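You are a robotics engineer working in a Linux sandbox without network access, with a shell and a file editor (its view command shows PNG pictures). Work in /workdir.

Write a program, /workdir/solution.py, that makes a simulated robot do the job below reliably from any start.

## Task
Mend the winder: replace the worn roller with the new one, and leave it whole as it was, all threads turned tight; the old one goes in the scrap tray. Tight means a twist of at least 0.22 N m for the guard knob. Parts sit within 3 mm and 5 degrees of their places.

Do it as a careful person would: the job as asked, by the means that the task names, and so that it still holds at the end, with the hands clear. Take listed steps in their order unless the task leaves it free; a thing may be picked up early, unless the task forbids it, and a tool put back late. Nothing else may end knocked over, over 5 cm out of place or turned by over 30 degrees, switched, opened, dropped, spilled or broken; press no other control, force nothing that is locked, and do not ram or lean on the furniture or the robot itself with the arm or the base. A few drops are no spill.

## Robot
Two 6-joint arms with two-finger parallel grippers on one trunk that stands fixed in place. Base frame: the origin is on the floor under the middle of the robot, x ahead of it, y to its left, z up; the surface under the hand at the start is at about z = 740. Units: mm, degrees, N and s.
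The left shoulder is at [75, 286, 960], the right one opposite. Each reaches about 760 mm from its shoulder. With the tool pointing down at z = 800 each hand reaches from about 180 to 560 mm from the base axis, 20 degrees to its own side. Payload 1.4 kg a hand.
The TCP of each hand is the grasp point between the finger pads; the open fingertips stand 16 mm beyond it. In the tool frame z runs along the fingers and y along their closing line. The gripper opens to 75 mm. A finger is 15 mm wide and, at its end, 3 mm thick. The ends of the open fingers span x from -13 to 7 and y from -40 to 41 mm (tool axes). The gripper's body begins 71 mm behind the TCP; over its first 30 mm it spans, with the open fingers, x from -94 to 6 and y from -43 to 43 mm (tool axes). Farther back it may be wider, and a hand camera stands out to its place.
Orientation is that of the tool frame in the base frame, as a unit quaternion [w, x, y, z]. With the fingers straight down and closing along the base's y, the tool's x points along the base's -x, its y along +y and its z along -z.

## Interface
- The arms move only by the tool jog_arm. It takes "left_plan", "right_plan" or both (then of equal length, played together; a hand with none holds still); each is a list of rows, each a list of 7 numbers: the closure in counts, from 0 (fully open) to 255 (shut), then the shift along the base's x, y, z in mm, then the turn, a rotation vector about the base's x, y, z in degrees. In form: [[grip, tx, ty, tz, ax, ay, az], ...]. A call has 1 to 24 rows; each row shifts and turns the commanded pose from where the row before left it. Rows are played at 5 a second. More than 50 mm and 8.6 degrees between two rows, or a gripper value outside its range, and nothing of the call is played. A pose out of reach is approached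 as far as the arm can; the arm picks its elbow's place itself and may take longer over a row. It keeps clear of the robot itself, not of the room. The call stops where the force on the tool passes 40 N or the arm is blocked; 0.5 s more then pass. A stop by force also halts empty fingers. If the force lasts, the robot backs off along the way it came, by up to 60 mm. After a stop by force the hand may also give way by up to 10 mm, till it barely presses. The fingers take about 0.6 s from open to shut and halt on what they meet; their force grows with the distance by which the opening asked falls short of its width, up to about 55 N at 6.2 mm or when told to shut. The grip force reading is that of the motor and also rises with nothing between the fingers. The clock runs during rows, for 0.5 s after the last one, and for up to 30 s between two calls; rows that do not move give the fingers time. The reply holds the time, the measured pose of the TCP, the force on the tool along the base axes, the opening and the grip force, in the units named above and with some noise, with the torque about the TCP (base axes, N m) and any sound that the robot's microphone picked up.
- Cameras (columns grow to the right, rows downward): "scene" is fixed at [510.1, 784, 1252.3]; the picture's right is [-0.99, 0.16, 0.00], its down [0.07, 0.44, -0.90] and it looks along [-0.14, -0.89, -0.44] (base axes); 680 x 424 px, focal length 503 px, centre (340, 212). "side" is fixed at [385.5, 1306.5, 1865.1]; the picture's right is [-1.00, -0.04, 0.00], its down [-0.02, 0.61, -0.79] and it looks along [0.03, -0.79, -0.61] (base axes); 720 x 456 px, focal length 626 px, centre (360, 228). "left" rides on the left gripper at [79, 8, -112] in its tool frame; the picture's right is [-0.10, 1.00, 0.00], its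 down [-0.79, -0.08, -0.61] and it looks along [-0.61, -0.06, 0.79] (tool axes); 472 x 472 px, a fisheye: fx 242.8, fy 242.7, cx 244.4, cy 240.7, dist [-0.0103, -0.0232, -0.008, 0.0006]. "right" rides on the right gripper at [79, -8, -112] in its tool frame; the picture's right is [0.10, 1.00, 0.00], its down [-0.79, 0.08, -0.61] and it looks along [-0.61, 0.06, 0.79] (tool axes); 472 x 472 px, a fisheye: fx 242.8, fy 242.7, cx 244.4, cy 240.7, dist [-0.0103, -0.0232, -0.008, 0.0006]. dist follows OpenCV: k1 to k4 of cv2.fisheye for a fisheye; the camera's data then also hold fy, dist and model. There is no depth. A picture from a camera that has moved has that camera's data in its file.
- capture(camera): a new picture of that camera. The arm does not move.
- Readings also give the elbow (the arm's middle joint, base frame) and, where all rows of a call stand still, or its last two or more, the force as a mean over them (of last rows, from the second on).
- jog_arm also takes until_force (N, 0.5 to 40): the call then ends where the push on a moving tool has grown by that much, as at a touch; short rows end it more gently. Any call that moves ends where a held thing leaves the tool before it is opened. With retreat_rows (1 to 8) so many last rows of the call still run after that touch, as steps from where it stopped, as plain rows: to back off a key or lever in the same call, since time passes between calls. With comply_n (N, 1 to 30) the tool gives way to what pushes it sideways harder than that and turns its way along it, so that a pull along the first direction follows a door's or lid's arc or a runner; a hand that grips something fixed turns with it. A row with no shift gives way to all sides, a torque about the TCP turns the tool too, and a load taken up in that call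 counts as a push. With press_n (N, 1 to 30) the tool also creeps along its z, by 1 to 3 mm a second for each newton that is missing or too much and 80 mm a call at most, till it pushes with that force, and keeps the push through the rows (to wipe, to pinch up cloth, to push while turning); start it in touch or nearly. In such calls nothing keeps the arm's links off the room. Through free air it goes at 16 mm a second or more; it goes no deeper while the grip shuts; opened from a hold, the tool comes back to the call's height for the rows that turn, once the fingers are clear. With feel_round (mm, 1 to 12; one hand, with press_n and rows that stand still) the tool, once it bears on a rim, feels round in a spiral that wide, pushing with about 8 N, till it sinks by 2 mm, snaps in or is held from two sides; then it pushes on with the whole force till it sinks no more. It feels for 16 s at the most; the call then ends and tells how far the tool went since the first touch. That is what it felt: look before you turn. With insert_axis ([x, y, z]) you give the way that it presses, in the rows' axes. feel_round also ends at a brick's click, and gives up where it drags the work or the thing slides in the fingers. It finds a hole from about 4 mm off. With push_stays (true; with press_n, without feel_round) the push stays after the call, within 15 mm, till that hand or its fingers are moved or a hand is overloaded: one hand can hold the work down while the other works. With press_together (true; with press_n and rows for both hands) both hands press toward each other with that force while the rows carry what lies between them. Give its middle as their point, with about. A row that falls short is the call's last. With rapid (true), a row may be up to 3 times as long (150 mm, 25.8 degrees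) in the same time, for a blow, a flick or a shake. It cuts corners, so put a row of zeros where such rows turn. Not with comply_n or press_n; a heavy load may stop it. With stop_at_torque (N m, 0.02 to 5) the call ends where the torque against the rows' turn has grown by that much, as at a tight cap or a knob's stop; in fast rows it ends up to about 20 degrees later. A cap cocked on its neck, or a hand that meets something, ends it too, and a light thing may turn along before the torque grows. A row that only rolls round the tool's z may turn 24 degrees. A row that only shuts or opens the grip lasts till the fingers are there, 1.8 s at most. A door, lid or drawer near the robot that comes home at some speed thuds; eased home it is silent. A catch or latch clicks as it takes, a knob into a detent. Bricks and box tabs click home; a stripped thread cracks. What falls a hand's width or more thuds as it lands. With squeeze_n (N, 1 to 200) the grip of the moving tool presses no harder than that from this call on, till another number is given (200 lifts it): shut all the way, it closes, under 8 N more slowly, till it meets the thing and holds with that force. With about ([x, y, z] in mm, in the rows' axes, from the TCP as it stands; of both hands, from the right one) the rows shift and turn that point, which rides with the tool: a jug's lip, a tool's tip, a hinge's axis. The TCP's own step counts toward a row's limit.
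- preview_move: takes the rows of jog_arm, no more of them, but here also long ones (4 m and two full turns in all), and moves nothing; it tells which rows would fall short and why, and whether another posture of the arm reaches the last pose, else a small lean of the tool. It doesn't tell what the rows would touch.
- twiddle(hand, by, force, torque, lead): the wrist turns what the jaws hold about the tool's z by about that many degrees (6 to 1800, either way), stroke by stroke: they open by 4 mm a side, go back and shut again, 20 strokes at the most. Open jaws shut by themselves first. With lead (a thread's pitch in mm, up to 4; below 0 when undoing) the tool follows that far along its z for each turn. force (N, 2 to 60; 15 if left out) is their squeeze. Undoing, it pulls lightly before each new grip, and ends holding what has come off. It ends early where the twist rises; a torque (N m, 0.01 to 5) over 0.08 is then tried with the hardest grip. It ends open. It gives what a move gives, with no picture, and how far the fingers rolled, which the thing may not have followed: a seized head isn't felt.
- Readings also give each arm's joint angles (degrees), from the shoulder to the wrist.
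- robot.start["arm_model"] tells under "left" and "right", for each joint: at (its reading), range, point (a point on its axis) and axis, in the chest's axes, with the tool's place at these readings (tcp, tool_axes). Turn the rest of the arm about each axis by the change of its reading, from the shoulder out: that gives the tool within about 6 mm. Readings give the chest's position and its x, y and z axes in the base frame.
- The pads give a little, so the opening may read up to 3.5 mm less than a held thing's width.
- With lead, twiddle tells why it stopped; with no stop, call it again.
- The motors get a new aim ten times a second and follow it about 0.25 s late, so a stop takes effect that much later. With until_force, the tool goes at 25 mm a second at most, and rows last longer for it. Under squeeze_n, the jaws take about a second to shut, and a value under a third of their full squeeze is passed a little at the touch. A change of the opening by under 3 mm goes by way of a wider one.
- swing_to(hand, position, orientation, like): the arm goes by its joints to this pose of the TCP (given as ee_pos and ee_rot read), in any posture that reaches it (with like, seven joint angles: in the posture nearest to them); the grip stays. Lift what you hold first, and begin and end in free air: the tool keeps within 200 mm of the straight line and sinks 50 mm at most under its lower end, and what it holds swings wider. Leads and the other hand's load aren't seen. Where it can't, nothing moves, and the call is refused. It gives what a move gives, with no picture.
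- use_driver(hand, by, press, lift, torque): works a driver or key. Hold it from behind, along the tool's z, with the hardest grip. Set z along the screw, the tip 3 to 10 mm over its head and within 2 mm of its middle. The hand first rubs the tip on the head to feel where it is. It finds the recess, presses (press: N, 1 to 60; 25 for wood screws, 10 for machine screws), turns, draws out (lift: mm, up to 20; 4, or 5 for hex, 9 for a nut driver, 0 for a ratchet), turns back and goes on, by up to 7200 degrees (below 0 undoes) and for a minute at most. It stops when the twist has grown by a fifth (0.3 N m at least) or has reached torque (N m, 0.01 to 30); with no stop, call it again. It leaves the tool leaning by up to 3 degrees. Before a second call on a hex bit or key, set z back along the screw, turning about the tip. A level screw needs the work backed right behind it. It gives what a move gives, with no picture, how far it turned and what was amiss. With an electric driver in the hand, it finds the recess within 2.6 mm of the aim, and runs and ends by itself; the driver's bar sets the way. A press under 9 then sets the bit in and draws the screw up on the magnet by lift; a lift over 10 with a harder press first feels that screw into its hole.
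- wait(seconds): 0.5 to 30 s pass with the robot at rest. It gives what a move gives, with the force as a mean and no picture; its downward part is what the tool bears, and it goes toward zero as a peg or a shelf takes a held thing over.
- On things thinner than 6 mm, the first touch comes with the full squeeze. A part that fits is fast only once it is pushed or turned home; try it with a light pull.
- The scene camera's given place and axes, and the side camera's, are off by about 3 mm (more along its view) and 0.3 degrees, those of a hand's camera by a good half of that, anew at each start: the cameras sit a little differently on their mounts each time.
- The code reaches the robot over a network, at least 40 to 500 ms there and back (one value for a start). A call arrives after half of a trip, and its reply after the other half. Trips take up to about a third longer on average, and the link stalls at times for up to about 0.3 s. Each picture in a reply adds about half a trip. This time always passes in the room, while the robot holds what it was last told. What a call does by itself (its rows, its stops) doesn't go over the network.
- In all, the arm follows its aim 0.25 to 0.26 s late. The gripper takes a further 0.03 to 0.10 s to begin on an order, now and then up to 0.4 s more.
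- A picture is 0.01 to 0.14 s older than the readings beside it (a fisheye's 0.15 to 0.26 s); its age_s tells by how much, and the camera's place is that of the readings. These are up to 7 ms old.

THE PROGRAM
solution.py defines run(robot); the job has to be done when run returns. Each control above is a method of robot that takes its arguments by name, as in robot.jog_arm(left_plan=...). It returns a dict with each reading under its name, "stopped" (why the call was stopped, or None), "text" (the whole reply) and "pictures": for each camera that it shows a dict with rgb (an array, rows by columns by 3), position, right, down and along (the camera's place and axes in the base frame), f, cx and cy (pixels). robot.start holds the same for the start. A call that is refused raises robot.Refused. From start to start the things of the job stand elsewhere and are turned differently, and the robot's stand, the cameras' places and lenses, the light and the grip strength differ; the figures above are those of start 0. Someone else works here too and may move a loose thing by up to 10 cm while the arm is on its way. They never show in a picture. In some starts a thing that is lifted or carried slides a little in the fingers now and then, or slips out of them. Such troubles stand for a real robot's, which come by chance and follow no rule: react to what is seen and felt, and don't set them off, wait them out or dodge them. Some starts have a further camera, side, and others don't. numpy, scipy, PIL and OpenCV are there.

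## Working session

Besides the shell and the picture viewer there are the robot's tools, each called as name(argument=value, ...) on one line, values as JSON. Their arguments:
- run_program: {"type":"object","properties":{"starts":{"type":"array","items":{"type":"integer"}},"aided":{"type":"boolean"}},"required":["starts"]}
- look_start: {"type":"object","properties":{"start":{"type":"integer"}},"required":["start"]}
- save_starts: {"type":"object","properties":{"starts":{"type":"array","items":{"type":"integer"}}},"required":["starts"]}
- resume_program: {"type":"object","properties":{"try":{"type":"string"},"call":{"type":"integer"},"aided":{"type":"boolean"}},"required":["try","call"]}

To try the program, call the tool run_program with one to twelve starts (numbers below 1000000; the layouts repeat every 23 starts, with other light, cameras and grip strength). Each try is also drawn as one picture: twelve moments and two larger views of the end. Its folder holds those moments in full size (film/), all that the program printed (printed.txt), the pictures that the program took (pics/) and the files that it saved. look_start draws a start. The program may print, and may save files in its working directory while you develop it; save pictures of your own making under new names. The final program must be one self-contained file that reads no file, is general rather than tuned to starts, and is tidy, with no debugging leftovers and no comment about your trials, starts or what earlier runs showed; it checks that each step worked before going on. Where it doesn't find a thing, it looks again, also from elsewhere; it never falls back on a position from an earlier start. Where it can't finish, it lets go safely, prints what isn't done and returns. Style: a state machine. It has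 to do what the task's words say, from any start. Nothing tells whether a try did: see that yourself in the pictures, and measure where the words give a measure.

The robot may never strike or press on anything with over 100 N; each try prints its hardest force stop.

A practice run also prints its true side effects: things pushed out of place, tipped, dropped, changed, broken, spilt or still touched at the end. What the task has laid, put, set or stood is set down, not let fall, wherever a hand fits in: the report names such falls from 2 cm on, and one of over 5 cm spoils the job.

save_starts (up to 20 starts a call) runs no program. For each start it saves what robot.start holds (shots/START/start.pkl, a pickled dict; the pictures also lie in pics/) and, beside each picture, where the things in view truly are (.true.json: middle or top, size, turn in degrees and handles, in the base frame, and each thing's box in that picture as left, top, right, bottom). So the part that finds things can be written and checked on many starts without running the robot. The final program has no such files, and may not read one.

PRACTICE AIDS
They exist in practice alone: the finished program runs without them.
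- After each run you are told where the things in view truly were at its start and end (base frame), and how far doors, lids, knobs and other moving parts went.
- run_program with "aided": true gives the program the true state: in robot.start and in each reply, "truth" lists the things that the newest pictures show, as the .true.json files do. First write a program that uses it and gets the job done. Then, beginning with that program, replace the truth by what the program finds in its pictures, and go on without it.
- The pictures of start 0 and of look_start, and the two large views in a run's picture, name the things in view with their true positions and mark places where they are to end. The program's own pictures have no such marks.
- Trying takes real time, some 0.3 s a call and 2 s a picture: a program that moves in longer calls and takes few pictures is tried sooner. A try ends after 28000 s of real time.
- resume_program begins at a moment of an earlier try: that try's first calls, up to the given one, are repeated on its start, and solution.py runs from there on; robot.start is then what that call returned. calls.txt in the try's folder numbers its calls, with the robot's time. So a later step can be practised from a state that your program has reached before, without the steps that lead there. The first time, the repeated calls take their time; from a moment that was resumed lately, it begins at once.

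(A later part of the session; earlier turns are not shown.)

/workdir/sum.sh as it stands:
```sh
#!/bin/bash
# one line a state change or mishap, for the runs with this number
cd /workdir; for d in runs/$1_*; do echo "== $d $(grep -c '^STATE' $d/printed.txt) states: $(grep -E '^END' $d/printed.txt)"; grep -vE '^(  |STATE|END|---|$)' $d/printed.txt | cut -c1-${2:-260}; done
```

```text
truly, at the end (base frame, mm): roller middle [412.0, 0.0, 795.0], turned -101.0 degrees; idler wheel middle [458.0, 0.0, 795.0], turned -90.0 degrees; spacer collar middle [413.0, 0.0, 814.0], turned -90.0 degrees; spacer collar middle [458.0, 0.0, 814.0], turned -90.0 degrees; roller guard middle [434.0, -21.0, 833.0], turned -90.0 degrees; guard knob middle [435.0, -55.0, 838.0], turned -43.0 degrees; worn roller middle [432.0, 293.0, 756.0], turned -91.0 degrees; scrap tray top [435.0, 290.0, 744.0], turned 0.0 degrees; scrap tray middle [435.0, 290.0, 754.0], turned 0.0 degrees; leaflet middle [672.0, -40.0, 873.0], turned -80.0 degrees
-------------------------------------------------------------------------------------------------------------------------------------------------------------------------------------------------------------------------------------------------------------------------------------------------------------------------------------------------------------------------------------------------------------------------------------------------------------------------------------------------------------------------------------------------------------------------------------------------------------------------------------------------------------------------------------------------------------------------------------------------------------------------------------------------------------------------------------------------------------------------------------------------------------------------------------------------------------------------------------------------------------------------------------------------------------------------------------------------------------------------------------------------------------------------------------------------------------------------------------------------------------------------------------------------------------------------------------------------------------------------------------------------------------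--------------------------------------------------------------------------------------------------------------------------------------------------------------------------------------------------------------------------------------------------------------------------------------------------------------------------------------------------------------------------------------------------------------------------------------------------------------------------------------------------------------------------------------------------------------------------------------------------------------------------------------------------------------------------------------------------------------------------------------------------------------------------------------------------------------------------------------------------------------------------------------------------------------------------------------------------------------------------------------------------------------------------------------------------------------------------------------------------------------------------------------------------------------------------------------

start 35: the program ran to its end; ended at 956 s after 397 calls; force stops 0; side effects: none; picture: runs/028_start35/film.png
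truly, at the start (base frame, mm): roller middle [579.0, -334.0, 752.0], turned 159.0 degrees; idler wheel middle [508.0, -50.0, 795.0], turned -90.0 degrees; roller guard middle [485.0, -72.0, 833.0], turned -90.0 degrees; guard knob middle [485.0, -105.0, 838.0], turned -90.0 degrees; worn roller middle [463.0, -50.0, 795.0], turned -90.0 degrees; scrap tray top [485.0, 240.0, 744.0], turned 0.0 degrees; scrap tray middle [485.0, 240.0, 754.0], turned 0.0 degrees
truly, at the end (base frame, mm): roller middle [462.0, -50.0, 795.0], turned 159.0 degrees; idler wheel middle [508.0, -50.0, 795.0], turned -90.0 degrees; spacer collar middle [508.0, -50.0, 814.0], turned -90.0 degrees; roller guard middle [485.0, -72.0, 833.0], turned -90.0 degrees; guard knob middle [485.0, -105.0, 838.0], turned -53.0 degrees; worn roller middle [484.0, 241.0, 756.0], turned -89.0 degrees; scrap tray top [485.0, 240.0, 744.0], turned 0.0 degrees; scrap tray middle [485.0, 240.0, 754.0], turned 0.0 degrees; leaflet middle [747.0, -26.0, 873.0], turned -86.0 degrees
-----------------------------------------------------------------------------------------------------------------------------------------------------------------------------------------------------------------------------------------------------------------------------------------------------------------------------------------------------------------------------------------------------------------------------------------------------------------------------------------------------------------------------------------------------------------------------------------------------------------------------------------------------------------------------------------------------------------------------------------------------------------------------------------------------------------------------------------------------------------------------------------------------------------------------------------------------------------------------------------------------------------------------------------------------------------------------------------------------------------------------------------------------------------------------------------------------------------------------------------------------------------------------------------------------------------------------------------------------------------------------------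----------------------------------------------------------------------------------------------------------------------------------------------------------------------------------------------------------------------------------------------------------------------------------------------------------------------------------------------------------------------------------------------------------------------------------------------------------------------------------------------------------------------------------------------------------------------------------------------------------------------------------------------------------------------------------------------------------------------------------------------------------------------------------------------------------------------------------------------------------------------------------------------------------------------------------------------------------------------------------------------------------------------------------------------------------------------------------------------------------------------------------------------------------------------------------------------------------------

start 36: the program ran to its end; ended at 874 s after 391 calls; force stops 0; side effects: none; picture: runs/028_start36/film.png
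truly, at the start (base frame, mm): roller middle [497.0, -311.0, 752.0], turned 12.0 degrees; idler wheel middle [457.0, 0.0, 795.0], turned -90.0 degrees; spacer collar middle [413.0, 0.0, 814.0], turned -90.0 degrees; spacer collar middle [458.0, 0.0, 814.0], turned -90.0 degrees; roller guard middle [435.0, -22.0, 833.0], turned -90.0 degrees; guard knob middle [435.0, -55.0, 838.0], turned -90.0 degrees; worn roller middle [413.0, 0.0, 795.0], turned -90.0 degrees; scrap tray top [435.0, 290.0, 744.0], turned 0.0 degrees; scrap tray middle [435.0, 290.0, 754.0], turned 0.0 degrees
truly, at the end (base frame, mm): roller middle [412.0, 0.0, 795.0], turned 12.0 degrees; idler wheel middle [458.0, 0.0, 795.0], turned -90.0 degrees; spacer collar middle [412.0, 1.0, 814.0], turned -100.0 degrees; spacer collar middle [458.0, 0.0, 814.0], turned -90.0 degrees; roller guard middle [436.0, -21.0, 833.0], turned -90.0 degrees; guard knob middle [435.0, -55.0, 838.0], turned -61.0 degrees; worn roller middle [436.0, 291.0, 756.0], turned 1.0 degrees; scrap tray top [435.0, 290.0, 744.0], turned 0.0 degrees; scrap tray middle [435.0, 290.0, 754.0], turned 0.0 degrees; leaflet middle [726.0, 74.0, 873.0], turned -102.0 degrees
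------------------------------------------------------------------------------------------------------------------------------------------------------------------------------------------------------------------------------------------------------------------------------------------------------------------------------------------------------------------------------------------------------------------------------------------------------------------------------------------------------------------------------------------------------------------------------------------------------------------------------------------------------------------------------------------------------------------------------------------------------------------------------------------------------------------------------------------------------------------------------------------------------------------------------------------------------------------------------------------------------------------------------------------------------------------------------------------------------------------------------------------------------------------------------------------------------------------------------------------------------------------------------------------------------------------------------------------------------------------------------------------------------------------------------------------------------------------------------------------------------------------------------------------------------------------------------------------------------------------------------------------------------------------------------------------------------------------------------------------------------------------------------------------------------------------------------------------------------------------------------------------------------------------------------------------------------------------------------------------------------------------------------------------------------------------------------------------------------------------------------------------------------------------------------------------------------------------------------------------------------------------------------------------------------------------------------------------------------------------------------------------------------------------------------------------------------------------------------------------------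---------------------------------------------------------------------------------------------------

start 38: the program ran to its end; ended at 1067 s after 507 calls; force stops 0; side effects: none; picture: runs/028_start38/film.png
truly, at the start (base frame, mm): roller middle [404.0, -462.0, 752.0], turned 161.0 degrees; idler wheel middle [508.0, -100.0, 795.0], turned -90.0 degrees; roller guard middle [485.0, -122.0, 833.0], turned -90.0 degrees; guard knob middle [485.0, -155.0, 838.0], turned -90.0 degrees; worn roller middle [463.0, -100.0, 795.0], turned -90.0 degrees; scrap tray top [485.0, 190.0, 744.0], turned 0.0 degrees; scrap tray middle [485.0, 190.0, 754.0], turned 0.0 degrees
truly, at the end (base frame, mm): roller middle [462.0, -100.0, 795.0], turned 133.0 degrees; idler wheel middle [508.0, -100.0, 795.0], turned -90.0 degrees; spacer collar middle [508.0, -100.0, 814.0], turned -90.0 degrees; roller guard middle [485.0, -122.0, 833.0], turned -92.0 degrees; guard knob middle [485.0, -155.0, 838.0], turned -56.0 degrees; worn roller middle [483.0, 192.0, 756.0], turned 0.0 degrees; scrap tray top [485.0, 190.0, 744.0], turned 0.0 degrees; scrap tray middle [485.0, 190.0, 754.0], turned 0.0 degrees; leaflet middle [792.0, 3.0, 873.0], turned -96.0 degrees
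------------------------------------------------------------------------------------------------------------------------------------------------------------------------------------------------------------------------------------------------------------------------------------------------------------------------------------------------------------------------------------------------------------------------------------------------------------------------------------------------------------------------------------------------------------------------------------------------------------------------------------------------------------------------------------------------------------------------------------------------------------------------------------------------------------------------------------------------------------------------------------------------------------------------------------------------------------------------------------------------------------------------------------------------------------------------------------------------------------------------------------------------------------------------------------------------------------------------------------------------------------------------------------------------------------------------------------------------------------------------------------------------------------------------------------------------------------------------------------------------------------------------------------------------------------------------------------------------------------------------------------------------------------------------------------------------------------------------------------------------------------------------------------------------------------------------------------------------------------------------------------------------------------------------------------------------------------------------------------------------------------------------------------------------------------------------------------------------------------------------------------------------------------------------------------------------------------------------------------------------------------------------------------------------------------------------------------------------------------------------------------------------------------------------------------------------------------------------------------------------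---------------------------------------------------------------------------------------------------

start 39: the program ran to its end; ended at 393 s after 167 calls; force stops 0; side effects: none; picture: runs/028_start39/film.png
truly, at the start (base frame, mm): roller middle [334.0, -202.0, 752.0], turned -23.0 degrees; idler wheel middle [458.0, -50.0, 795.0], turned -90.0 degrees; spacer collar middle [413.0, -50.0, 814.0], turned -90.0 degrees; spacer collar middle [458.0, -50.0, 814.0], turned -90.0 degrees; roller guard middle [435.0, -72.0, 833.0], turned -90.0 degrees; guard knob middle [435.0, -105.0, 838.0], turned -90.0 degrees; worn roller middle [413.0, -50.0, 795.0], turned -90.0 degrees; scrap tray top [435.0, 240.0, 744.0], turned 0.0 degrees; scrap tray middle [435.0, 240.0, 754.0], turned 0.0 degrees
truly, at the end (base frame, mm): roller middle [334.0, -202.0, 752.0], turned -23.0 degrees; idler wheel middle [458.0, -50.0, 795.0], turned -90.0 degrees; spacer collar middle [413.0, -50.0, 814.0], turned -90.0 degrees; roller guard middle [435.0, -72.0, 833.0], turned -90.0 degrees; guard knob middle [367.0, -185.0, 761.0], turned 152.0 degrees; worn roller middle [413.0, -50.0, 795.0], turned -90.0 degrees; scrap tray top [435.0, 240.0, 744.0], turned 0.0 degrees; scrap tray middle [435.0, 240.0, 754.0], turned 0.0 degrees; leaflet middle [733.0, -91.0, 873.0], turned -98.0 degrees
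------------------------------------------------------------------------------------------------------------------------------------------------------------------------------------------------------------------------------------------------------------------------------------------------------------------------------------------------------------------------------------------------------------------------------------------------------------------------------------------------------------------------------------------------------------------------------------------------------------------------------------------------------------------------------------------------------------------------------------------------------------------------------------------------------------------------------------------------------------------------------------------------------------------------------------------------------------------------------------------------------------------------------------------------------------------------------------------------------------------------------------------------------------------------------------------------------------------------------------------------------------------------------------------------------------------------------------------------------------------------------------------------------------------------------------------------------------------------------------------------------------------------------------------------------------------------------------------------------------------------------------------------------------------------------------------------------------------------------------------------------------------------------------------------------------------------------------------------------------------------------------------------------------------------------------------------------------------------------------------------------------------------------------------------------------------------------------------------------------------------------------------------------------------------------------------------------------------------------------------------------------------------------------------------------------------------------------------------------------------------------------------------------------------------------------------------------------------------------------------------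---------------------------------------------------------------------------------------------------

start 40: the program ran to its end; ended at 864 s after 407 calls; force stops 0; side effects: none; picture: runs/028_start40/film.png
truly, at the start (base frame, mm): roller middle [343.0, -294.0, 752.0], turned -172.0 degrees; idler wheel middle [508.0, -150.0, 795.0], turned -90.0 degrees; spacer collar middle [463.0, -150.0, 814.0], turned -90.0 degrees; spacer collar middle [508.0, -150.0, 814.0], turned -90.0 degrees; roller guard middle [485.0, -172.0, 833.0], turned -90.0 degrees; guard knob middle [485.0, -205.0, 838.0], turned -90.0 degrees; worn roller middle [463.0, -150.0, 795.0], turned -90.0 degrees; scrap tray top [485.0, 140.0, 744.0], turned 0.0 degrees; scrap tray middle [485.0, 140.0, 754.0], turned 0.0 degrees
truly, at the end (base frame, mm): roller middle [463.0, -150.0, 795.0], turned -172.0 degrees; idler wheel middle [508.0, -150.0, 795.0], turned -90.0 degrees; spacer collar middle [462.0, -150.0, 814.0], turned -100.0 degrees; spacer collar middle [507.0, -150.0, 814.0], turned -90.0 degrees; roller guard middle [485.0, -171.0, 833.0], turned -90.0 degrees; guard knob middle [485.0, -205.0, 838.0], turned -56.0 degrees; worn roller middle [482.0, 140.0, 756.0], turned -14.0 degrees; scrap tray top [485.0, 140.0, 744.0], turned 0.0 degrees; scrap tray middle [485.0, 140.0, 754.0], turned 0.0 degrees
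------------------------------------------------------------------------------------------------------------------------------------------------------------------------------------------------------------------------------------------------------------------------------------------------------------------------------------------------------------------------------------------------------------------------------------------------------------------------------------------------------------------------------------------------------------------------------------------------------------------------------------------------------------------------------------------------------------------------------------------------------------------------------------------------------------------------------------------------------------------------------------------------------------------------------------------------------------------------------------------------------------------------------------------------------------------------------------------------------------------------------------------------------------------------------------------------------------------------------------------------------------------------------------------------------------------------------------------------------------------------------------------------------------------------------------------------------------------------------------------------------------------------------------------------------------------------------------------------------------------------------------------------------------------------------------------------------------------------------------------------------------------------------------------------------------------------------------------------------------------------------------------------------------------------------------------------------------------------------------------------------------------------------------------------------------------------------------------------------------------------------------------------------------------------------------------------------------------------------------------------------------------------------------------------------------------------------------------------------------------------------------------------------------------------------------------------------------------------------------------------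---------------------------------------------------------------------------------------------------
```

```bash
cd /workdir && ./sum.sh 028 && wc -l src/*.py && ls runs | tail -14
```

```text
== runs/028_start23 12 states: END call 371 t 779.8
The winder is mended.
== runs/028_start26 12 states: END call 400 t 826.1
The winder is mended.
== runs/028_start27 12 states: END call 250 t 475.3
fit_new_roller: the right arm was stopped: stopped in row 14 (right hand): the held thing left the tool; the commanded pose is now the measured one
fit_new_roller: no hand can get at the new roller
fit_new_roller: no hand can get at the new roller
fit_new_roller: no hand can get at the new roller
fit_new_roller: no hand can get at the new roller
fit_new_roller: no hand can get at the new roller
Not done: fit new roller, fit collar, fit guard, fit knob, tighten knob, inspect
== runs/028_start28 12 states: END call 377 t 805.6
The winder is mended.
== runs/028_start32 12 states: END call 429 t 908.9
The winder is mended.
== runs/028_start33 12 states: END call 385 t 777.7
The winder is mended.
== runs/028_start35 13 states: END call 397 t 955.6
fit_collar: the collar does not sit in its place
The winder is mended.
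== runs/028_start36 12 states: END call 391 t 873.8
The winder is mended.
== runs/028_start37 12 states: END call 416 t 894.3
The winder is mended.
== runs/028_start38 12 states: END call 507 t 1067.0
The winder is mended.
== runs/028_start39 7 states: END call 167 t 392.9
take_off_knob: the fingers have missed the knob
take_off_knob: the fingers have missed the knob
take_off_knob: the fingers have missed the knob
take_off_knob: the fingers have missed the knob
take_off_knob: the fingers have missed the knob
take_off_knob: the fingers have missed the knob
Not done: take off knob, take off guard, take off collar, take off worn roller, scrap worn roller, fit new roller, fit collar, fit guard, fit knob, tighten knob, inspect
== runs/028_start40 12 states: END call 407 t 864.4
The winder is mended.
  126 src/a_head.py
  159 src/b_view.py
  290 src/c_winder.py
  344 src/d_arm.py
  349 src/e_bench.py
  329 src/f_job.py
 1597 total
026_start4
027_start4
028_start23
028_start26
028_start27
028_start28
028_start32
028_start33
028_start35
028_start36
028_start37
028_start38
028_start39
028_start40
```

```bash
cd /workdir && cat src/a_head.py src/b_view.py
```

```text
"""Mend the coil winder: swap the worn feed roller for the new one.

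All places are in the winder's frame: the origin lies on the table midway between the two
roller pins, x points away from the robot, y towards the wire spool, z up. Units: mm, degrees.
"""
import copy
import functools

import cv2
import numpy as np
from scipy.spatial.transform import Rotation

UP = np.array([0.0, 0.0, 1.0])
TABLE_HEIGHT = 740.0

# The winder's dimensions: boxes are (low corner, high corner).
TABLE_BOX = ((-1000, -1000, -50), (1000, 1000, 0))
PLATE_BOX = ((-70, -210, 0), (70, 190, 4))
BLOCK_BOX = ((-60, -100, 4), (60, 100, 40))
FITTINGS = (
    ((29, -166, 4), (56, -124, 71)),     # the mandrel's post
    ((-67, -150, 50), (30, -140, 60)),   # the mandrel
    ((-10, -65, 40), (10, -45, 93)),     # the knob's post and stud
    ((-27, -5, 40), (-18, 5, 87)),       # the roller's pin
    ((0, -22, 40), (45, 22, 67)),        # the idler
    ((12, -10, 40), (33, 10, 87)),       # its collar and pin
    ((-7, 48, 40), (7, 86, 63)),         # the wire guide
    ((-29, 105, 4), (29, 187, 88)),      # the spool
)
WORK_AREA = ((-190, -620, 0), (190, 450, 130))
PIN_TOP, STUD_TOP = 87.0, 93.0
THREAD_PITCH = 1.25


class Trouble(Exception):
    """A step that cannot be finished."""


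# ---------------------------------------------------------------- geometry

def vec(*values):
    return np.array(values, float)


def norm(v):
    return float(np.linalg.norm(v))


def turn(rotvec):
    """The rotation matrix of a rotation vector in degrees."""
    return Rotation.from_rotvec(np.radians(rotvec)).as_matrix()


def rotvec(matrix):
    return Rotation.from_matrix(matrix).as_rotvec(degrees=True)


def nearest_rotation(matrix):
    u, _, v = np.linalg.svd(matrix)
    return u @ v


class Pose:
    """A rigid placement: position p and axes R."""

    def __init__(self, p, R=None):
        self.p = np.array(p, float)
        self.R = np.eye(3) if R is None else R

    def __mul__(self, other):
        return Pose(self.at(other.p), self.R @ other.R)

    def at(self, points):
        return np.asarray(points, float) @ self.R.T + self.p

    def inverse(self):
        return Pose(-self.R.T @ self.p, self.R.T)

    def shifted(self, shift):
        return Pose(self.p + shift, self.R)

    def nudged(self, step):
        """Shifted by step[:3] and turned about its own origin by step[3:]."""
        return Pose(self.p + step[:3], turn(step[3:6]) @ self.R)

    def to(self, other):
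        """The step that nudges this pose onto the other."""
        return np.r_[other.p - self.p, rotvec(other.R @ self.R.T)]


def pointing_down(position, yaw=0.0, lean=0.0):
    """The tool with its fingers down, turned by yaw, its tips swung away from its camera by lean."""
    return Pose(position, turn([0, 0, yaw]) @ turn([0, -lean, 0]) @ np.diag([-1.0, 1.0, -1.0]))


def standing(position, yaw=0.0):
    return Pose(position, turn([0, 0, yaw]))


def tilt_of(pose):
    return float(np.degrees(np.arccos(np.clip(pose.R[2, 2], -1, 1))))


def yaw_of(pose):
    return float(np.degrees(np.arctan2(-pose.R[0, 1], pose.R[1, 1])))


def cheapest(options, surcharge):
    """The least cost and its option, of (cost, option) pairs; the surcharge is reckoned only where it can matter."""
    best = (np.inf, None)
    for cost, option in sorted(options, key=lambda pair: pair[0]):
        if cost >= best[0]:
            break
        cost += surcharge(option)
        if cost < best[0]:
            best = (cost, option)
    return best


def clearance(points, boxes):
    """The least distance from any of the points to any of the boxes; below 0 inside one."""
    boxes = np.array(boxes, float)
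    beyond = np.maximum(boxes[:, 0] - points[:, None], points[:, None] - boxes[:, 1])
    return float((np.linalg.norm(np.maximum(beyond, 0), axis=2) + np.minimum(beyond.max(axis=2), 0)).min())


# ---------------------------------------------------------------- pictures

class View:
    """One picture with its camera. `told` is the camera's pose as read, `pose` the best estimate."""

    def __init__(self, picture):
        axes = np.array([picture["right"], picture["down"], picture["along"]], float).T
        self.told = self.pose = Pose(picture["position"], nearest_rotation(axes))
        self.focal = vec(picture["f"], picture.get("fy", picture["f"]))
        self.centre = vec(picture["cx"], picture["cy"])
        self.dist = np.array(picture["dist"], float) if "dist" in picture else None
        self.rgb = np.array(picture["rgb"], np.float32, order="C")
        self.gain = self._balance()

    def _balance(self):
        """Channel gains that bring the beige table, which fills much of a picture, to one colour."""
        pixels = self.rgb[::3, ::3].reshape(-1, 3)
        r, g, b = pixels.T
        total = r + g + b + 1e-3
        beige = (total > 180) & (r < 245) & (abs(r - g) < 0.07 * total)
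        beige &= (g - b > 0.035 * total) & (g - b < 0.17 * total)
        if beige.sum() < 200:
            return np.ones(3, np.float32)
        return (vec(160, 150, 118) / np.median(pixels[beige], axis=0)).astype(np.float32)

    def placed(self, pose):
        view = copy.copy(self)
        view.pose = pose
        return view

    def black_out(self, points):
        """Hide whatever lies within the outline of these points."""
        hull = cv2.convexHull(self.pixels(points).round().astype(np.int32))
        cv2.fillConvexPoly(self.rgb, hull, (0, 0, 0))
        cv2.polylines(self.rgb, [hull], True, (0, 0, 0), 5)

    def _stretch(self, angle):
        a2, k = angle * angle, self.dist
        return 1 + a2 * (k[0] + a2 * (k[1] + a2 * (k[2] + a2 * k[3])))

    def pixels(self, points):
        c = (np.asarray(points, float) - self.pose.p) @ self.pose.R
        if self.dist is None:
            return self.centre + self.focal * c[..., :2] / np.maximum(c[..., 2:], 1e-3)
        radius = np.linalg.norm(c[..., :2], axis=-1, keepdims=True) + 1e-9
        angle = np.minimum(np.arctan2(radius, c[..., 2:]), 1.35)
        return self.centre + self.focal * c[..., :2] * angle * self._stretch(angle) / radius

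    def rays(self, pixels):
        xy = (np.asarray(pixels, float) - self.centre) / self.focal
        radius = np.linalg.norm(xy, axis=-1, keepdims=True) + 1e-9
        angle = np.arctan(radius)
        if self.dist is not None:
            for _ in range(8):
                angle = np.minimum(radius / self._stretch(angle), 1.35)
        return np.concatenate([np.sin(angle) * xy / radius, np.cos(angle)], axis=-1) @ self.pose.R.T

    def on_level(self, pixels, z):
        rays = self.rays(pixels)
        return self.pose.p + rays * (z - self.pose.p[2]) / np.minimum(rays[..., 2:], -1e-3)

    def colours(self, pixels):
        """Balanced colours at a 2-D array of pixels; black outside the picture."""
        return cv2.remap(self.rgb, pixels.astype(np.float32), None, cv2.INTER_LINEAR) * self.gain

    def plan(self, xs, ys, z):
        """The colours of the level z seen from above, rows along x and columns along y."""
        x, y = np.meshgrid(xs, ys, indexing="ij")
        return self.colours(self.pixels(np.stack([x, y, np.full(x.shape, float(z))], axis=-1)))


def shares(colours):
    total = colours.sum(axis=-1) + 1e-3
    return colours[..., 0] / total, colours[..., 1] / total, colours[..., 2] / total, total / 3


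def is_green(colours):
    r, g, b, light = shares(colours)
    return (g - r > 0.09) & (g > b - 0.01) & (light > 12)


def is_yellow(colours):
    r, g, b, light = shares(colours)
    return (b < 0.21) & (g > 0.62 * r) & (g < r) & (light > 25)


def is_orange(colours):
    r, g, b, light = shares(colours)
    return (b < 0.2) & (g <= 0.65 * r) & (g - b > 0.3 * (r - g)) & (light > 25)


def is_red(colours):
    r, g, b, light = shares(colours)
    return (g < 0.65 * r) & (g - b < 0.25 * (r - g)) & (light > 15)


def is_brown(colours):
    r, g, b, light = shares(colours)
    return (light > 15) & (light < 85) & (r - g > 0.035) & (g > 0.6 * r) & (g - b < 0.085)


def is_pale(colours):
    r, g, b, light = shares(colours)
    return (light > 58) & (abs(g - r) < 0.035) & ((r + g) / 2 - b < 0.065)


def is_seen(colours):
    return colours.sum(axis=-1) > 30


def is_table(colours):
    r, g, b, light = shares(colours)
    return (light > 68) & (abs(g - r) < 0.06) & (g - b < 0.15)


def is_ground(colours):
    return is_green(colours) | is_table(colours) & ~is_pale(colours)


def find_edges(view, outline, inside, outside, reach):
    """Look across a projected outline for the step from an `inside` to an `outside` colour.

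    The outline holds points, their tangents and their outward directions. Returns the points that
    have such a step within `reach` pixels, the steps' pixels, and the outline's normals there.
    """
    points, tangent, away = outline
    here = view.pixels(points)
    along = view.pixels(points + 0.5 * tangent) - here
    normal = along[:, ::-1] * (1, -1) / (np.linalg.norm(along, axis=1, keepdims=True) + 1e-9)
    normal *= np.where(((view.pixels(points + 0.5 * away) - here) * normal).sum(axis=1) < 0, -1, 1)[:, None]
    half, pitch = 10, 0.25
    offsets = np.arange(-reach - half * pitch, reach + half * pitch + 0.01, pitch)
    profile = view.colours(here[:, None] + normal[:, None] * offsets[:, None])
    before, after = profile[:, :-2 * half], profile[:, 2 * half:]
    contrast = after - before
    contrast /= np.linalg.norm(contrast, axis=-1, keepdims=True) + 1e-3
    slope = ((profile[:, half + 2:-half + 2] - profile[:, half - 2:-half - 2]) * contrast).sum(axis=-1)
    slope *= inside(before) & outside(after)
    best, rows = slope.argmax(axis=1), np.arange(len(points))
    window = profile[rows[:, None], best[:, None] + np.arange(2 * half + 1)]
    level = (window * contrast[rows, best][:, None]).sum(axis=-1)
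    rise = np.clip(np.diff(level, axis=1)[:, half - 6:half + 6], 0, None) ** 2
    middle = (rise * np.arange(-5.5, 6)).sum(axis=1) / (rise.sum(axis=1) + 1e-6)
    found = offsets[best + half] + middle * pitch
    good = slope[rows, best] > 6
    return points[good], (here + normal * found[:, None])[good], normal[good]


def hidden(eye, points, boxes, margin=0.0):
    """Which points have one of the boxes between them and the eye."""
    sight = eye - points + 1e-9
    blocked = np.zeros(len(points), bool)
    for low, high in boxes:
        t0, t1 = (vec(*low) - margin - points) / sight, (vec(*high) + margin - points) / sight
        enter, leave = np.minimum(t0, t1).max(axis=1), np.maximum(t0, t1).min(axis=1)
        blocked |= (enter < leave) & (leave > 0) & (enter < 1)
    return blocked
```

```bash
cd /workdir && cat src/c_winder.py
```

```text
def fit_edges(misfit_at, reaches, doubt, rough=0.35):
    """Find the step that lays a model's outline on a picture's edges.

    `misfit_at(step, reach)` looks for edges about the model moved by the step and returns a function
    that gives their distances in pixels for any step. `doubt` is the step's covariance beforehand.
    Returns the step, its covariance, and the number of edge points that agree with it.
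    """
    size, prior = len(doubt), np.linalg.inv(doubt)
    step = np.zeros(size)
    for reach in reaches:
        misfit = misfit_at(step, reach)
        residual = misfit(step)
        if len(residual) < 8:
            return np.zeros(size), doubt, 0
        jacobian = np.stack([misfit(step + 0.01 * e) - residual for e in np.eye(size)], axis=1) / 0.01
        scale = max(rough, reach / 5)
        for _ in range(5):
            weight = 1 / (1 + (residual / scale) ** 2) / (2 * scale) ** 2
            information = jacobian.T @ (weight[:, None] * jacobian) + prior
            step = step - np.linalg.solve(information, jacobian.T @ (weight * residual) + prior @ step)
            residual = misfit(step)
    return step, np.linalg.inv(information), int((abs(residual) < 2 * rough).sum())


def distances(view, points, pixels, normals):
    return ((view.pixels(points) - pixels) * normals).sum(axis=1)


# ---------------------------------------------------------------- shapes

class Wall:
    """An upright wall round a convex solid or a hole: points on its rim, and the ways that it faces."""

    def __init__(self, rim, away, foot, top):
        self.rim, self.away, self.foot, self.top = rim, away, foot, top
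        self.middle = self.points().mean(axis=0)

    @classmethod
    def round(cls, radius, foot, top, centre=(0, 0), hole=False):
        angles = np.linspace(0, 2 * np.pi, int(24 + 2 * radius), endpoint=False)
        spokes = np.c_[np.cos(angles), np.sin(angles), 0 * angles]
        return cls(vec(*centre, 0) + radius * spokes, -spokes if hole else spokes, foot, top)

    @classmethod
    def box(cls, low, high, spacing=3.0):
        corners = vec([low[0], low[1], 0], [high[0], low[1], 0], [high[0], high[1], 0], [low[0], high[1], 0])
        rim, away = [], []
        for a, b in zip(corners, np.roll(corners, -1, axis=0)):
            along = (b - a) / norm(b - a)
            steps = np.arange(3, norm(b - a) - 2.9, spacing)
            rim.append(a + np.outer(steps, along))
            away.append(np.tile(np.cross(along, UP), (len(steps), 1)))
        return cls(np.vstack(rim), np.vstack(away), low[2], high[2])

    def outline(self, eye):
        """The wall's silhouette from the eye: points, their tangents and their outward directions."""
        facing = ((eye - self.rim) * self.away).sum(axis=1) > 0
        upper, lower = facing != (eye[2] > self.top), facing != (eye[2] < self.foot)
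        away = np.vstack([self.away[upper], self.away[lower]])
        points = np.vstack([self.rim[upper] + self.top * UP, self.rim[lower] + self.foot * UP])
        return points, np.cross(UP, away), away

    def points(self):
        return np.vstack([self.rim + self.foot * UP, self.rim + self.top * UP])


class Part:
    """A loose thing. The origin of its frame lies under the place where it is gripped, level with its foot.

    Its `body` has the part's colour and its `marks` have another; `holes` add to its outline.
    `tilts` are the angles by which it can be tipped over and still rest.
    """

    def __init__(self, name, colour, body, marks=(), holes=(), tilts=(0,), seat=None,
                 width=0.0, grip_height=0.0, weight=0.0, rough=0.4):
        self.name, self.colour, self.body, self.marks, self.holes = name, colour, body, marks, holes
        self.tilts, self.is_round = tilts, len(tilts) > 1
        self.seat = None if seat is None else Pose(seat)
        self.width, self.grip_height, self.weight, self.rough = width, grip_height, weight, rough
        self.points = np.vstack([wall.points()[::2] for wall in (*body, *marks)])
        self.middle = body[0].middle

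    def outline(self, eye):
        return [np.vstack(column) for column in zip(*(wall.outline(eye) for wall in (self.body[0], *self.holes)))]

    def box(self, place):
        points = place.at(self.points)
        return points.min(axis=0), points.max(axis=0)

    @functools.cache
    def rest(self, tilt):
        """The part's pose when it rests on the origin, tipped over by this angle."""
        axes = turn([0, tilt, 0])
        return Pose([-axes[0, 2] * self.middle[2], 0, -(self.points @ axes[2]).min()], axes)

    def stances(self, place):
        """Each way to face the part: a frame on the ground under it, and the part's tilt in that frame."""
        if not self.is_round:
            return [(place, 0)]
        foot = vec(*place.at(self.middle)[:2], self.box(place)[0][2])
        tilt = 90 * round(tilt_of(place) / 90)
        if tilt != 90:
            return [(standing(foot, yaw), signed) for yaw in range(-120, 121, 10) for signed in {tilt, -tilt}]
        yaw = np.degrees(np.arctan2(place.R[1, 2], place.R[0, 2]))
        ways = ((0, 90), (180, -90)) + (() if 180 in self.tilts else ((0, -90), (180, 90)))
        return [(standing(foot, yaw + back), signed) for back, signed in ways]

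    @functools.cache
    def hold(self, lean, tilt=0, higher=0):
        """The part's pose in the tool frame when it is gripped at this lean, and so much higher than is best."""
        rest, axes = self.rest(tilt), pointing_down(UP, lean=lean).R
        height = rest.at(self.middle)[2] if tilt else min(self.grip_height + higher, self.points[:, 2].max() - 1)
        height = max(height, 3 + ((PAD - FINGERTIP) @ axes[2]).max())
        return Pose(height * UP - axes @ PAD, axes).inverse() * rest


PAD = vec(-2, 0, 8)                                # the middle of the pads, and their lower corners, in the tool frame
FINGERTIP = vec((5, 0, 16), (-13, 0, 16))
PLATE = Wall.box(*PLATE_BOX)
BLOCK = Wall.box((-58.4, -98.5, 4), (58.4, 98.5, 39), 2.0)    # less its rounded edges
TYRE, HUB = [Wall.round(22, 0, 24)], [Wall.round(11, 0, 0), Wall.round(11, 24, 24)]

KNOB = Part("guard knob", is_red, [Wall.round(16.3, 14, 26)], [Wall.round(9.5, 0, 14)], tilts=(0, 90, 180),
            seat=(0, -55, 85), width=32.6, grip_height=14, rough=0.9)
GUARD = Part("guard", is_yellow, [Wall.box((-38, -78, 0), (38, 22, 4)), Wall.box((-4, -18, 4), (4, 18, 24))],
             holes=[Wall.round(5.6, 1.5, 4, centre, hole=True) for centre in ((-22.5, -6), (0, -61))],
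             seat=(0, 6, 81), width=35.5, grip_height=15, weight=2.0)
COLLAR = Part("collar", is_pale, [Wall.round(10, 0, 14)], tilts=(0, 90),
              seat=(-22.5, 0, 67), width=18.7, grip_height=11.5)
WORN_ROLLER = Part("worn roller", is_brown, TYRE, HUB, tilts=(0, 90),
                   seat=(-22.5, 0, 43), width=43.2, grip_height=13, rough=0.7)
NEW_ROLLER = Part("new roller", is_orange, TYRE, HUB, [Wall.round(11, 24, 24, hole=True)], tilts=(0, 90),
                  seat=(-22.5, 0, 43), width=43.2, grip_height=13)
TRAY = Part("scrap tray", is_red, [Wall.box((-75, -55, 0), (75, 55, 28), 5.0)], rough=0.7)
TRAY_FLOOR = 4.0


# ---------------------------------------------------------------- finding things

def spot_winder(view):
    """The winder's rough pose in the base frame, from its green plate; None if it is not in view."""
    pitch = 5.0
    xs, ys = np.arange(0, 900, pitch), np.arange(-750, 750, pitch)
    colours = view.placed(view.told).plan(xs, ys, TABLE_HEIGHT + 15)
    evidence = (1.0 * is_green(colours) + 0.5 * is_yellow(colours) - 0.7 * is_table(colours)).astype(np.float32)
    grid = np.stack(np.meshgrid(*[np.arange(-250, 251, pitch)] * 2, indexing="ij"), axis=-1)
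    best = (0.25, None)
    for yaw in range(-60, 61, 3):
        local = grid @ turn([0, 0, yaw])[:2, :2]
        beyond = np.maximum(PLATE_BOX[0][:2] - local, local - PLATE_BOX[1][:2]).max(axis=-1)
        shape = ((beyond < 0) - 0.6 * ((beyond > 0) & (beyond < 30))).astype(np.float32)
        score = cv2.filter2D(evidence, -1, shape / (beyond < 0).sum(), borderType=cv2.BORDER_CONSTANT)
        i, j = np.unravel_index(score.argmax(), score.shape)
        if score[i, j] > best[0]:
            best = (score[i, j], standing([xs[i], ys[j], TABLE_HEIGHT], yaw))
    return best[1]


def plate_edges(view, reach):
    """The edges at which the green plate, and the block on it, stand out against the table."""
    eye = view.pose.p
    plate, block = PLATE.outline(eye), BLOCK.outline(eye)
    behind = view.on_level(view.pixels(block[0]), PLATE_BOX[1][2])[:, :2]
    over_table = np.maximum(PLATE_BOX[0][:2] - behind, behind - PLATE_BOX[1][:2]).max(axis=1) > 3
    outline = [np.vstack(column) for column in zip(plate, block)]
    in_sight = np.r_[~hidden(eye, plate[0], [BLOCK_BOX], 1.5), over_table] & ~hidden(eye, outline[0], FITTINGS, 1.5)
    return find_edges(view, [column[in_sight] for column in outline], is_green, is_table, reach)


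def behind_block(view, points):
    return hidden(view.pose.p, np.atleast_2d(points), [BLOCK_BOX], 2.0)


def fit_part(view, part, place, spread, reaches=(8, 4, 2, 2)):
    """Move a part's place, by about `spread` at most, onto its outline in a picture.

    Returns the better place, and the share of the outline in view that agrees with it.
    """
    def seen_from(step):
        return view.placed(place.nudged(step).inverse() * view.pose)

    def outline_at(step):
        """The part's outline, and which of its points are in view."""
        outline = part.outline(seen_from(step).pose.p)
        points = place.nudged(step).at(outline[0])
        return outline, is_seen(view.colours(view.pixels(points)[None]))[0] & ~behind_block(view, points)

    def misfit_at(step, reach):
        outline, in_view = outline_at(step)
        in_view |= not in_view.any()
        edges = find_edges(seen_from(step), [column[in_view] for column in outline], part.colour,
                           lambda colours: is_seen(colours) & ~part.colour(colours), reach)
        return lambda trial: distances(seen_from(trial), *edges)

    step, _, agreeing = fit_edges(misfit_at, reaches, np.diag(np.square(spread) + 1e-4), part.rough)
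    in_view = outline_at(step)[1]
    return place.nudged(step), agreeing / max(in_view.sum(), 0.5 * in_view.size)


def fit_resting(view, part, place):
    """The part's place, slid over its ground onto its outline in a picture."""
    can_turn = not part.is_round or 45 < tilt_of(place) < 135
    return fit_part(view, part, place, vec(10, 10, 0, 0, 0, 10 * can_turn))


def likeness(view, part, place):
    """How well the picture shows the part at this place, from 0 to 1."""
    pixels = view.pixels(place.at(part.points))
    border = 0.1 * np.ptp(pixels, axis=0) + 2
    low, high = pixels.min(axis=0) - border, pixels.max(axis=0) + border
    pitch = (high - low).max() / 48
    grid = np.stack(np.meshgrid(*[np.arange(a, b, pitch) for a, b in zip(low, high)]), axis=-1)
    abreast = view.pose.p + norm(place.at(part.middle) - view.pose.p) * view.rays(grid.reshape(-1, 2))
    colours = view.colours(grid) * ~behind_block(view, abreast).reshape(*grid.shape[:2], 1)
    drawn = np.zeros(colours.shape[:2], np.uint8)
    for wall in sorted((*part.body, *part.marks), key=lambda wall: -norm(place.at(wall.middle) - view.pose.p)):
        corners = ((view.pixels(place.at(wall.points())) - low) * 16 / pitch).astype(np.int32)
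        cv2.fillConvexPoly(drawn, cv2.convexHull(corners), 1 if wall in part.body else 2, shift=4)
    coloured, seen = part.colour(colours), is_seen(colours)
    marked = seen & ~coloured & ~is_ground(colours)
    agreeing = ((drawn == 1) & coloured).sum() + ((drawn == 2) & marked).sum()
    return agreeing / max((((drawn > 0) | coloured) & seen).sum(), 0.75 * (drawn > 0).sum(), 1)


def rating(view, part, place, share):
    return 0.65 * likeness(view, part, place) + 0.35 * share


def is_on_seat(view, part):
    place, share = fit_part(view, part, part.seat, vec(2, 2, 1, 0, 0, 0))
    return rating(view, part, place, share) > 0.58 and norm(place.p - part.seat.p) < 5


def ground_under(point, grounds):
    """The height of the highest of these boxes under a point."""
    return max(high[2] for low, high in grounds if low[0] < point[0] < high[0] and low[1] < point[1] < high[1])


def patches(view, part):
    """The pixels round each patch of the part's colour that could be a thing of its own."""
    mask = part.colour(cv2.GaussianBlur(view.rgb, (3, 3), 0) * view.gain).astype(np.uint8)
    mask = cv2.morphologyEx(mask, cv2.MORPH_OPEN, np.ones((3, 3)))
    contours, _ = cv2.findContours(mask, cv2.RETR_EXTERNAL, cv2.CHAIN_APPROX_NONE)
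    for contour in contours:
        if cv2.contourArea(contour) > 40:
            pixels = contour[:, 0].astype(float)
            around = view.colours(1.5 * pixels[None] - 0.5 * pixels.mean(axis=0))
            if (is_ground(around) | is_red(around) | is_yellow(around)).mean() > 0.3:
                yield pixels


def guess_places(view, part, grounds):
    """The places on these grounds at which the part would make one of the picture's patches of its colour."""
    size = np.sort(np.ptp(part.points, axis=0))
    for pixels in patches(view, part):
        for level in {high[2] for _, high in grounds}:
            points = view.on_level(pixels, level + part.middle[2])
            centre, sides, angle = cv2.minAreaRect(points[:, :2].astype(np.float32))
            middle = vec(*centre, level + part.middle[2])[None]
            if not (0.55 * size[2] < max(sides) < 1.2 * size[2] + 45 and min(sides) > 0.35 * size[1]):
                continue
            if clearance(middle, [WORK_AREA]) > 0 or ground_under(centre, grounds) != level:
                continue
            if hidden(view.pose.p, middle + 6 * UP, (BLOCK_BOX,) + FITTINGS)[0]:
                continue
            for tilt in part.tilts:
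                rest = part.rest(tilt)
                spot = view.on_level(view.pixels(middle[0]), level + rest.at(part.middle)[2])
                yaws = angle + np.arange(0, 360, 90) if not part.is_round else range(0, 360, 20) if tilt == 90 else [0]
                for yaw in yaws:
                    place = standing([0, 0, level], yaw) * rest
                    yield place.shifted(spot - place.at(part.middle))


def spot_part(view, part, grounds, expected=None):
    """Where the part rests in this picture, or None."""
    guesses = sorted(guess_places(view, part, grounds), key=lambda place: -likeness(view, part, place))
    tries = [guess for tilt in part.tilts for guess in [g for g in guesses if abs(tilt_of(g) - tilt) < 45][:4]]
    best = (0.55, None)
    for guess in tries + [expected] * (expected is not None):
        place, share = fit_resting(view, part, guess)
        score = rating(view, part, place, share)
        if expected is not None:
            moved = expected.to(place)
            score += 0.06 * (norm(moved[:3]) < 8 and norm(moved[3:]) < 25) - 0.001 * max(0, norm(moved[:3]) - 150)
        if score > best[0]:
            best = (score, place)
    return best[1]
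```

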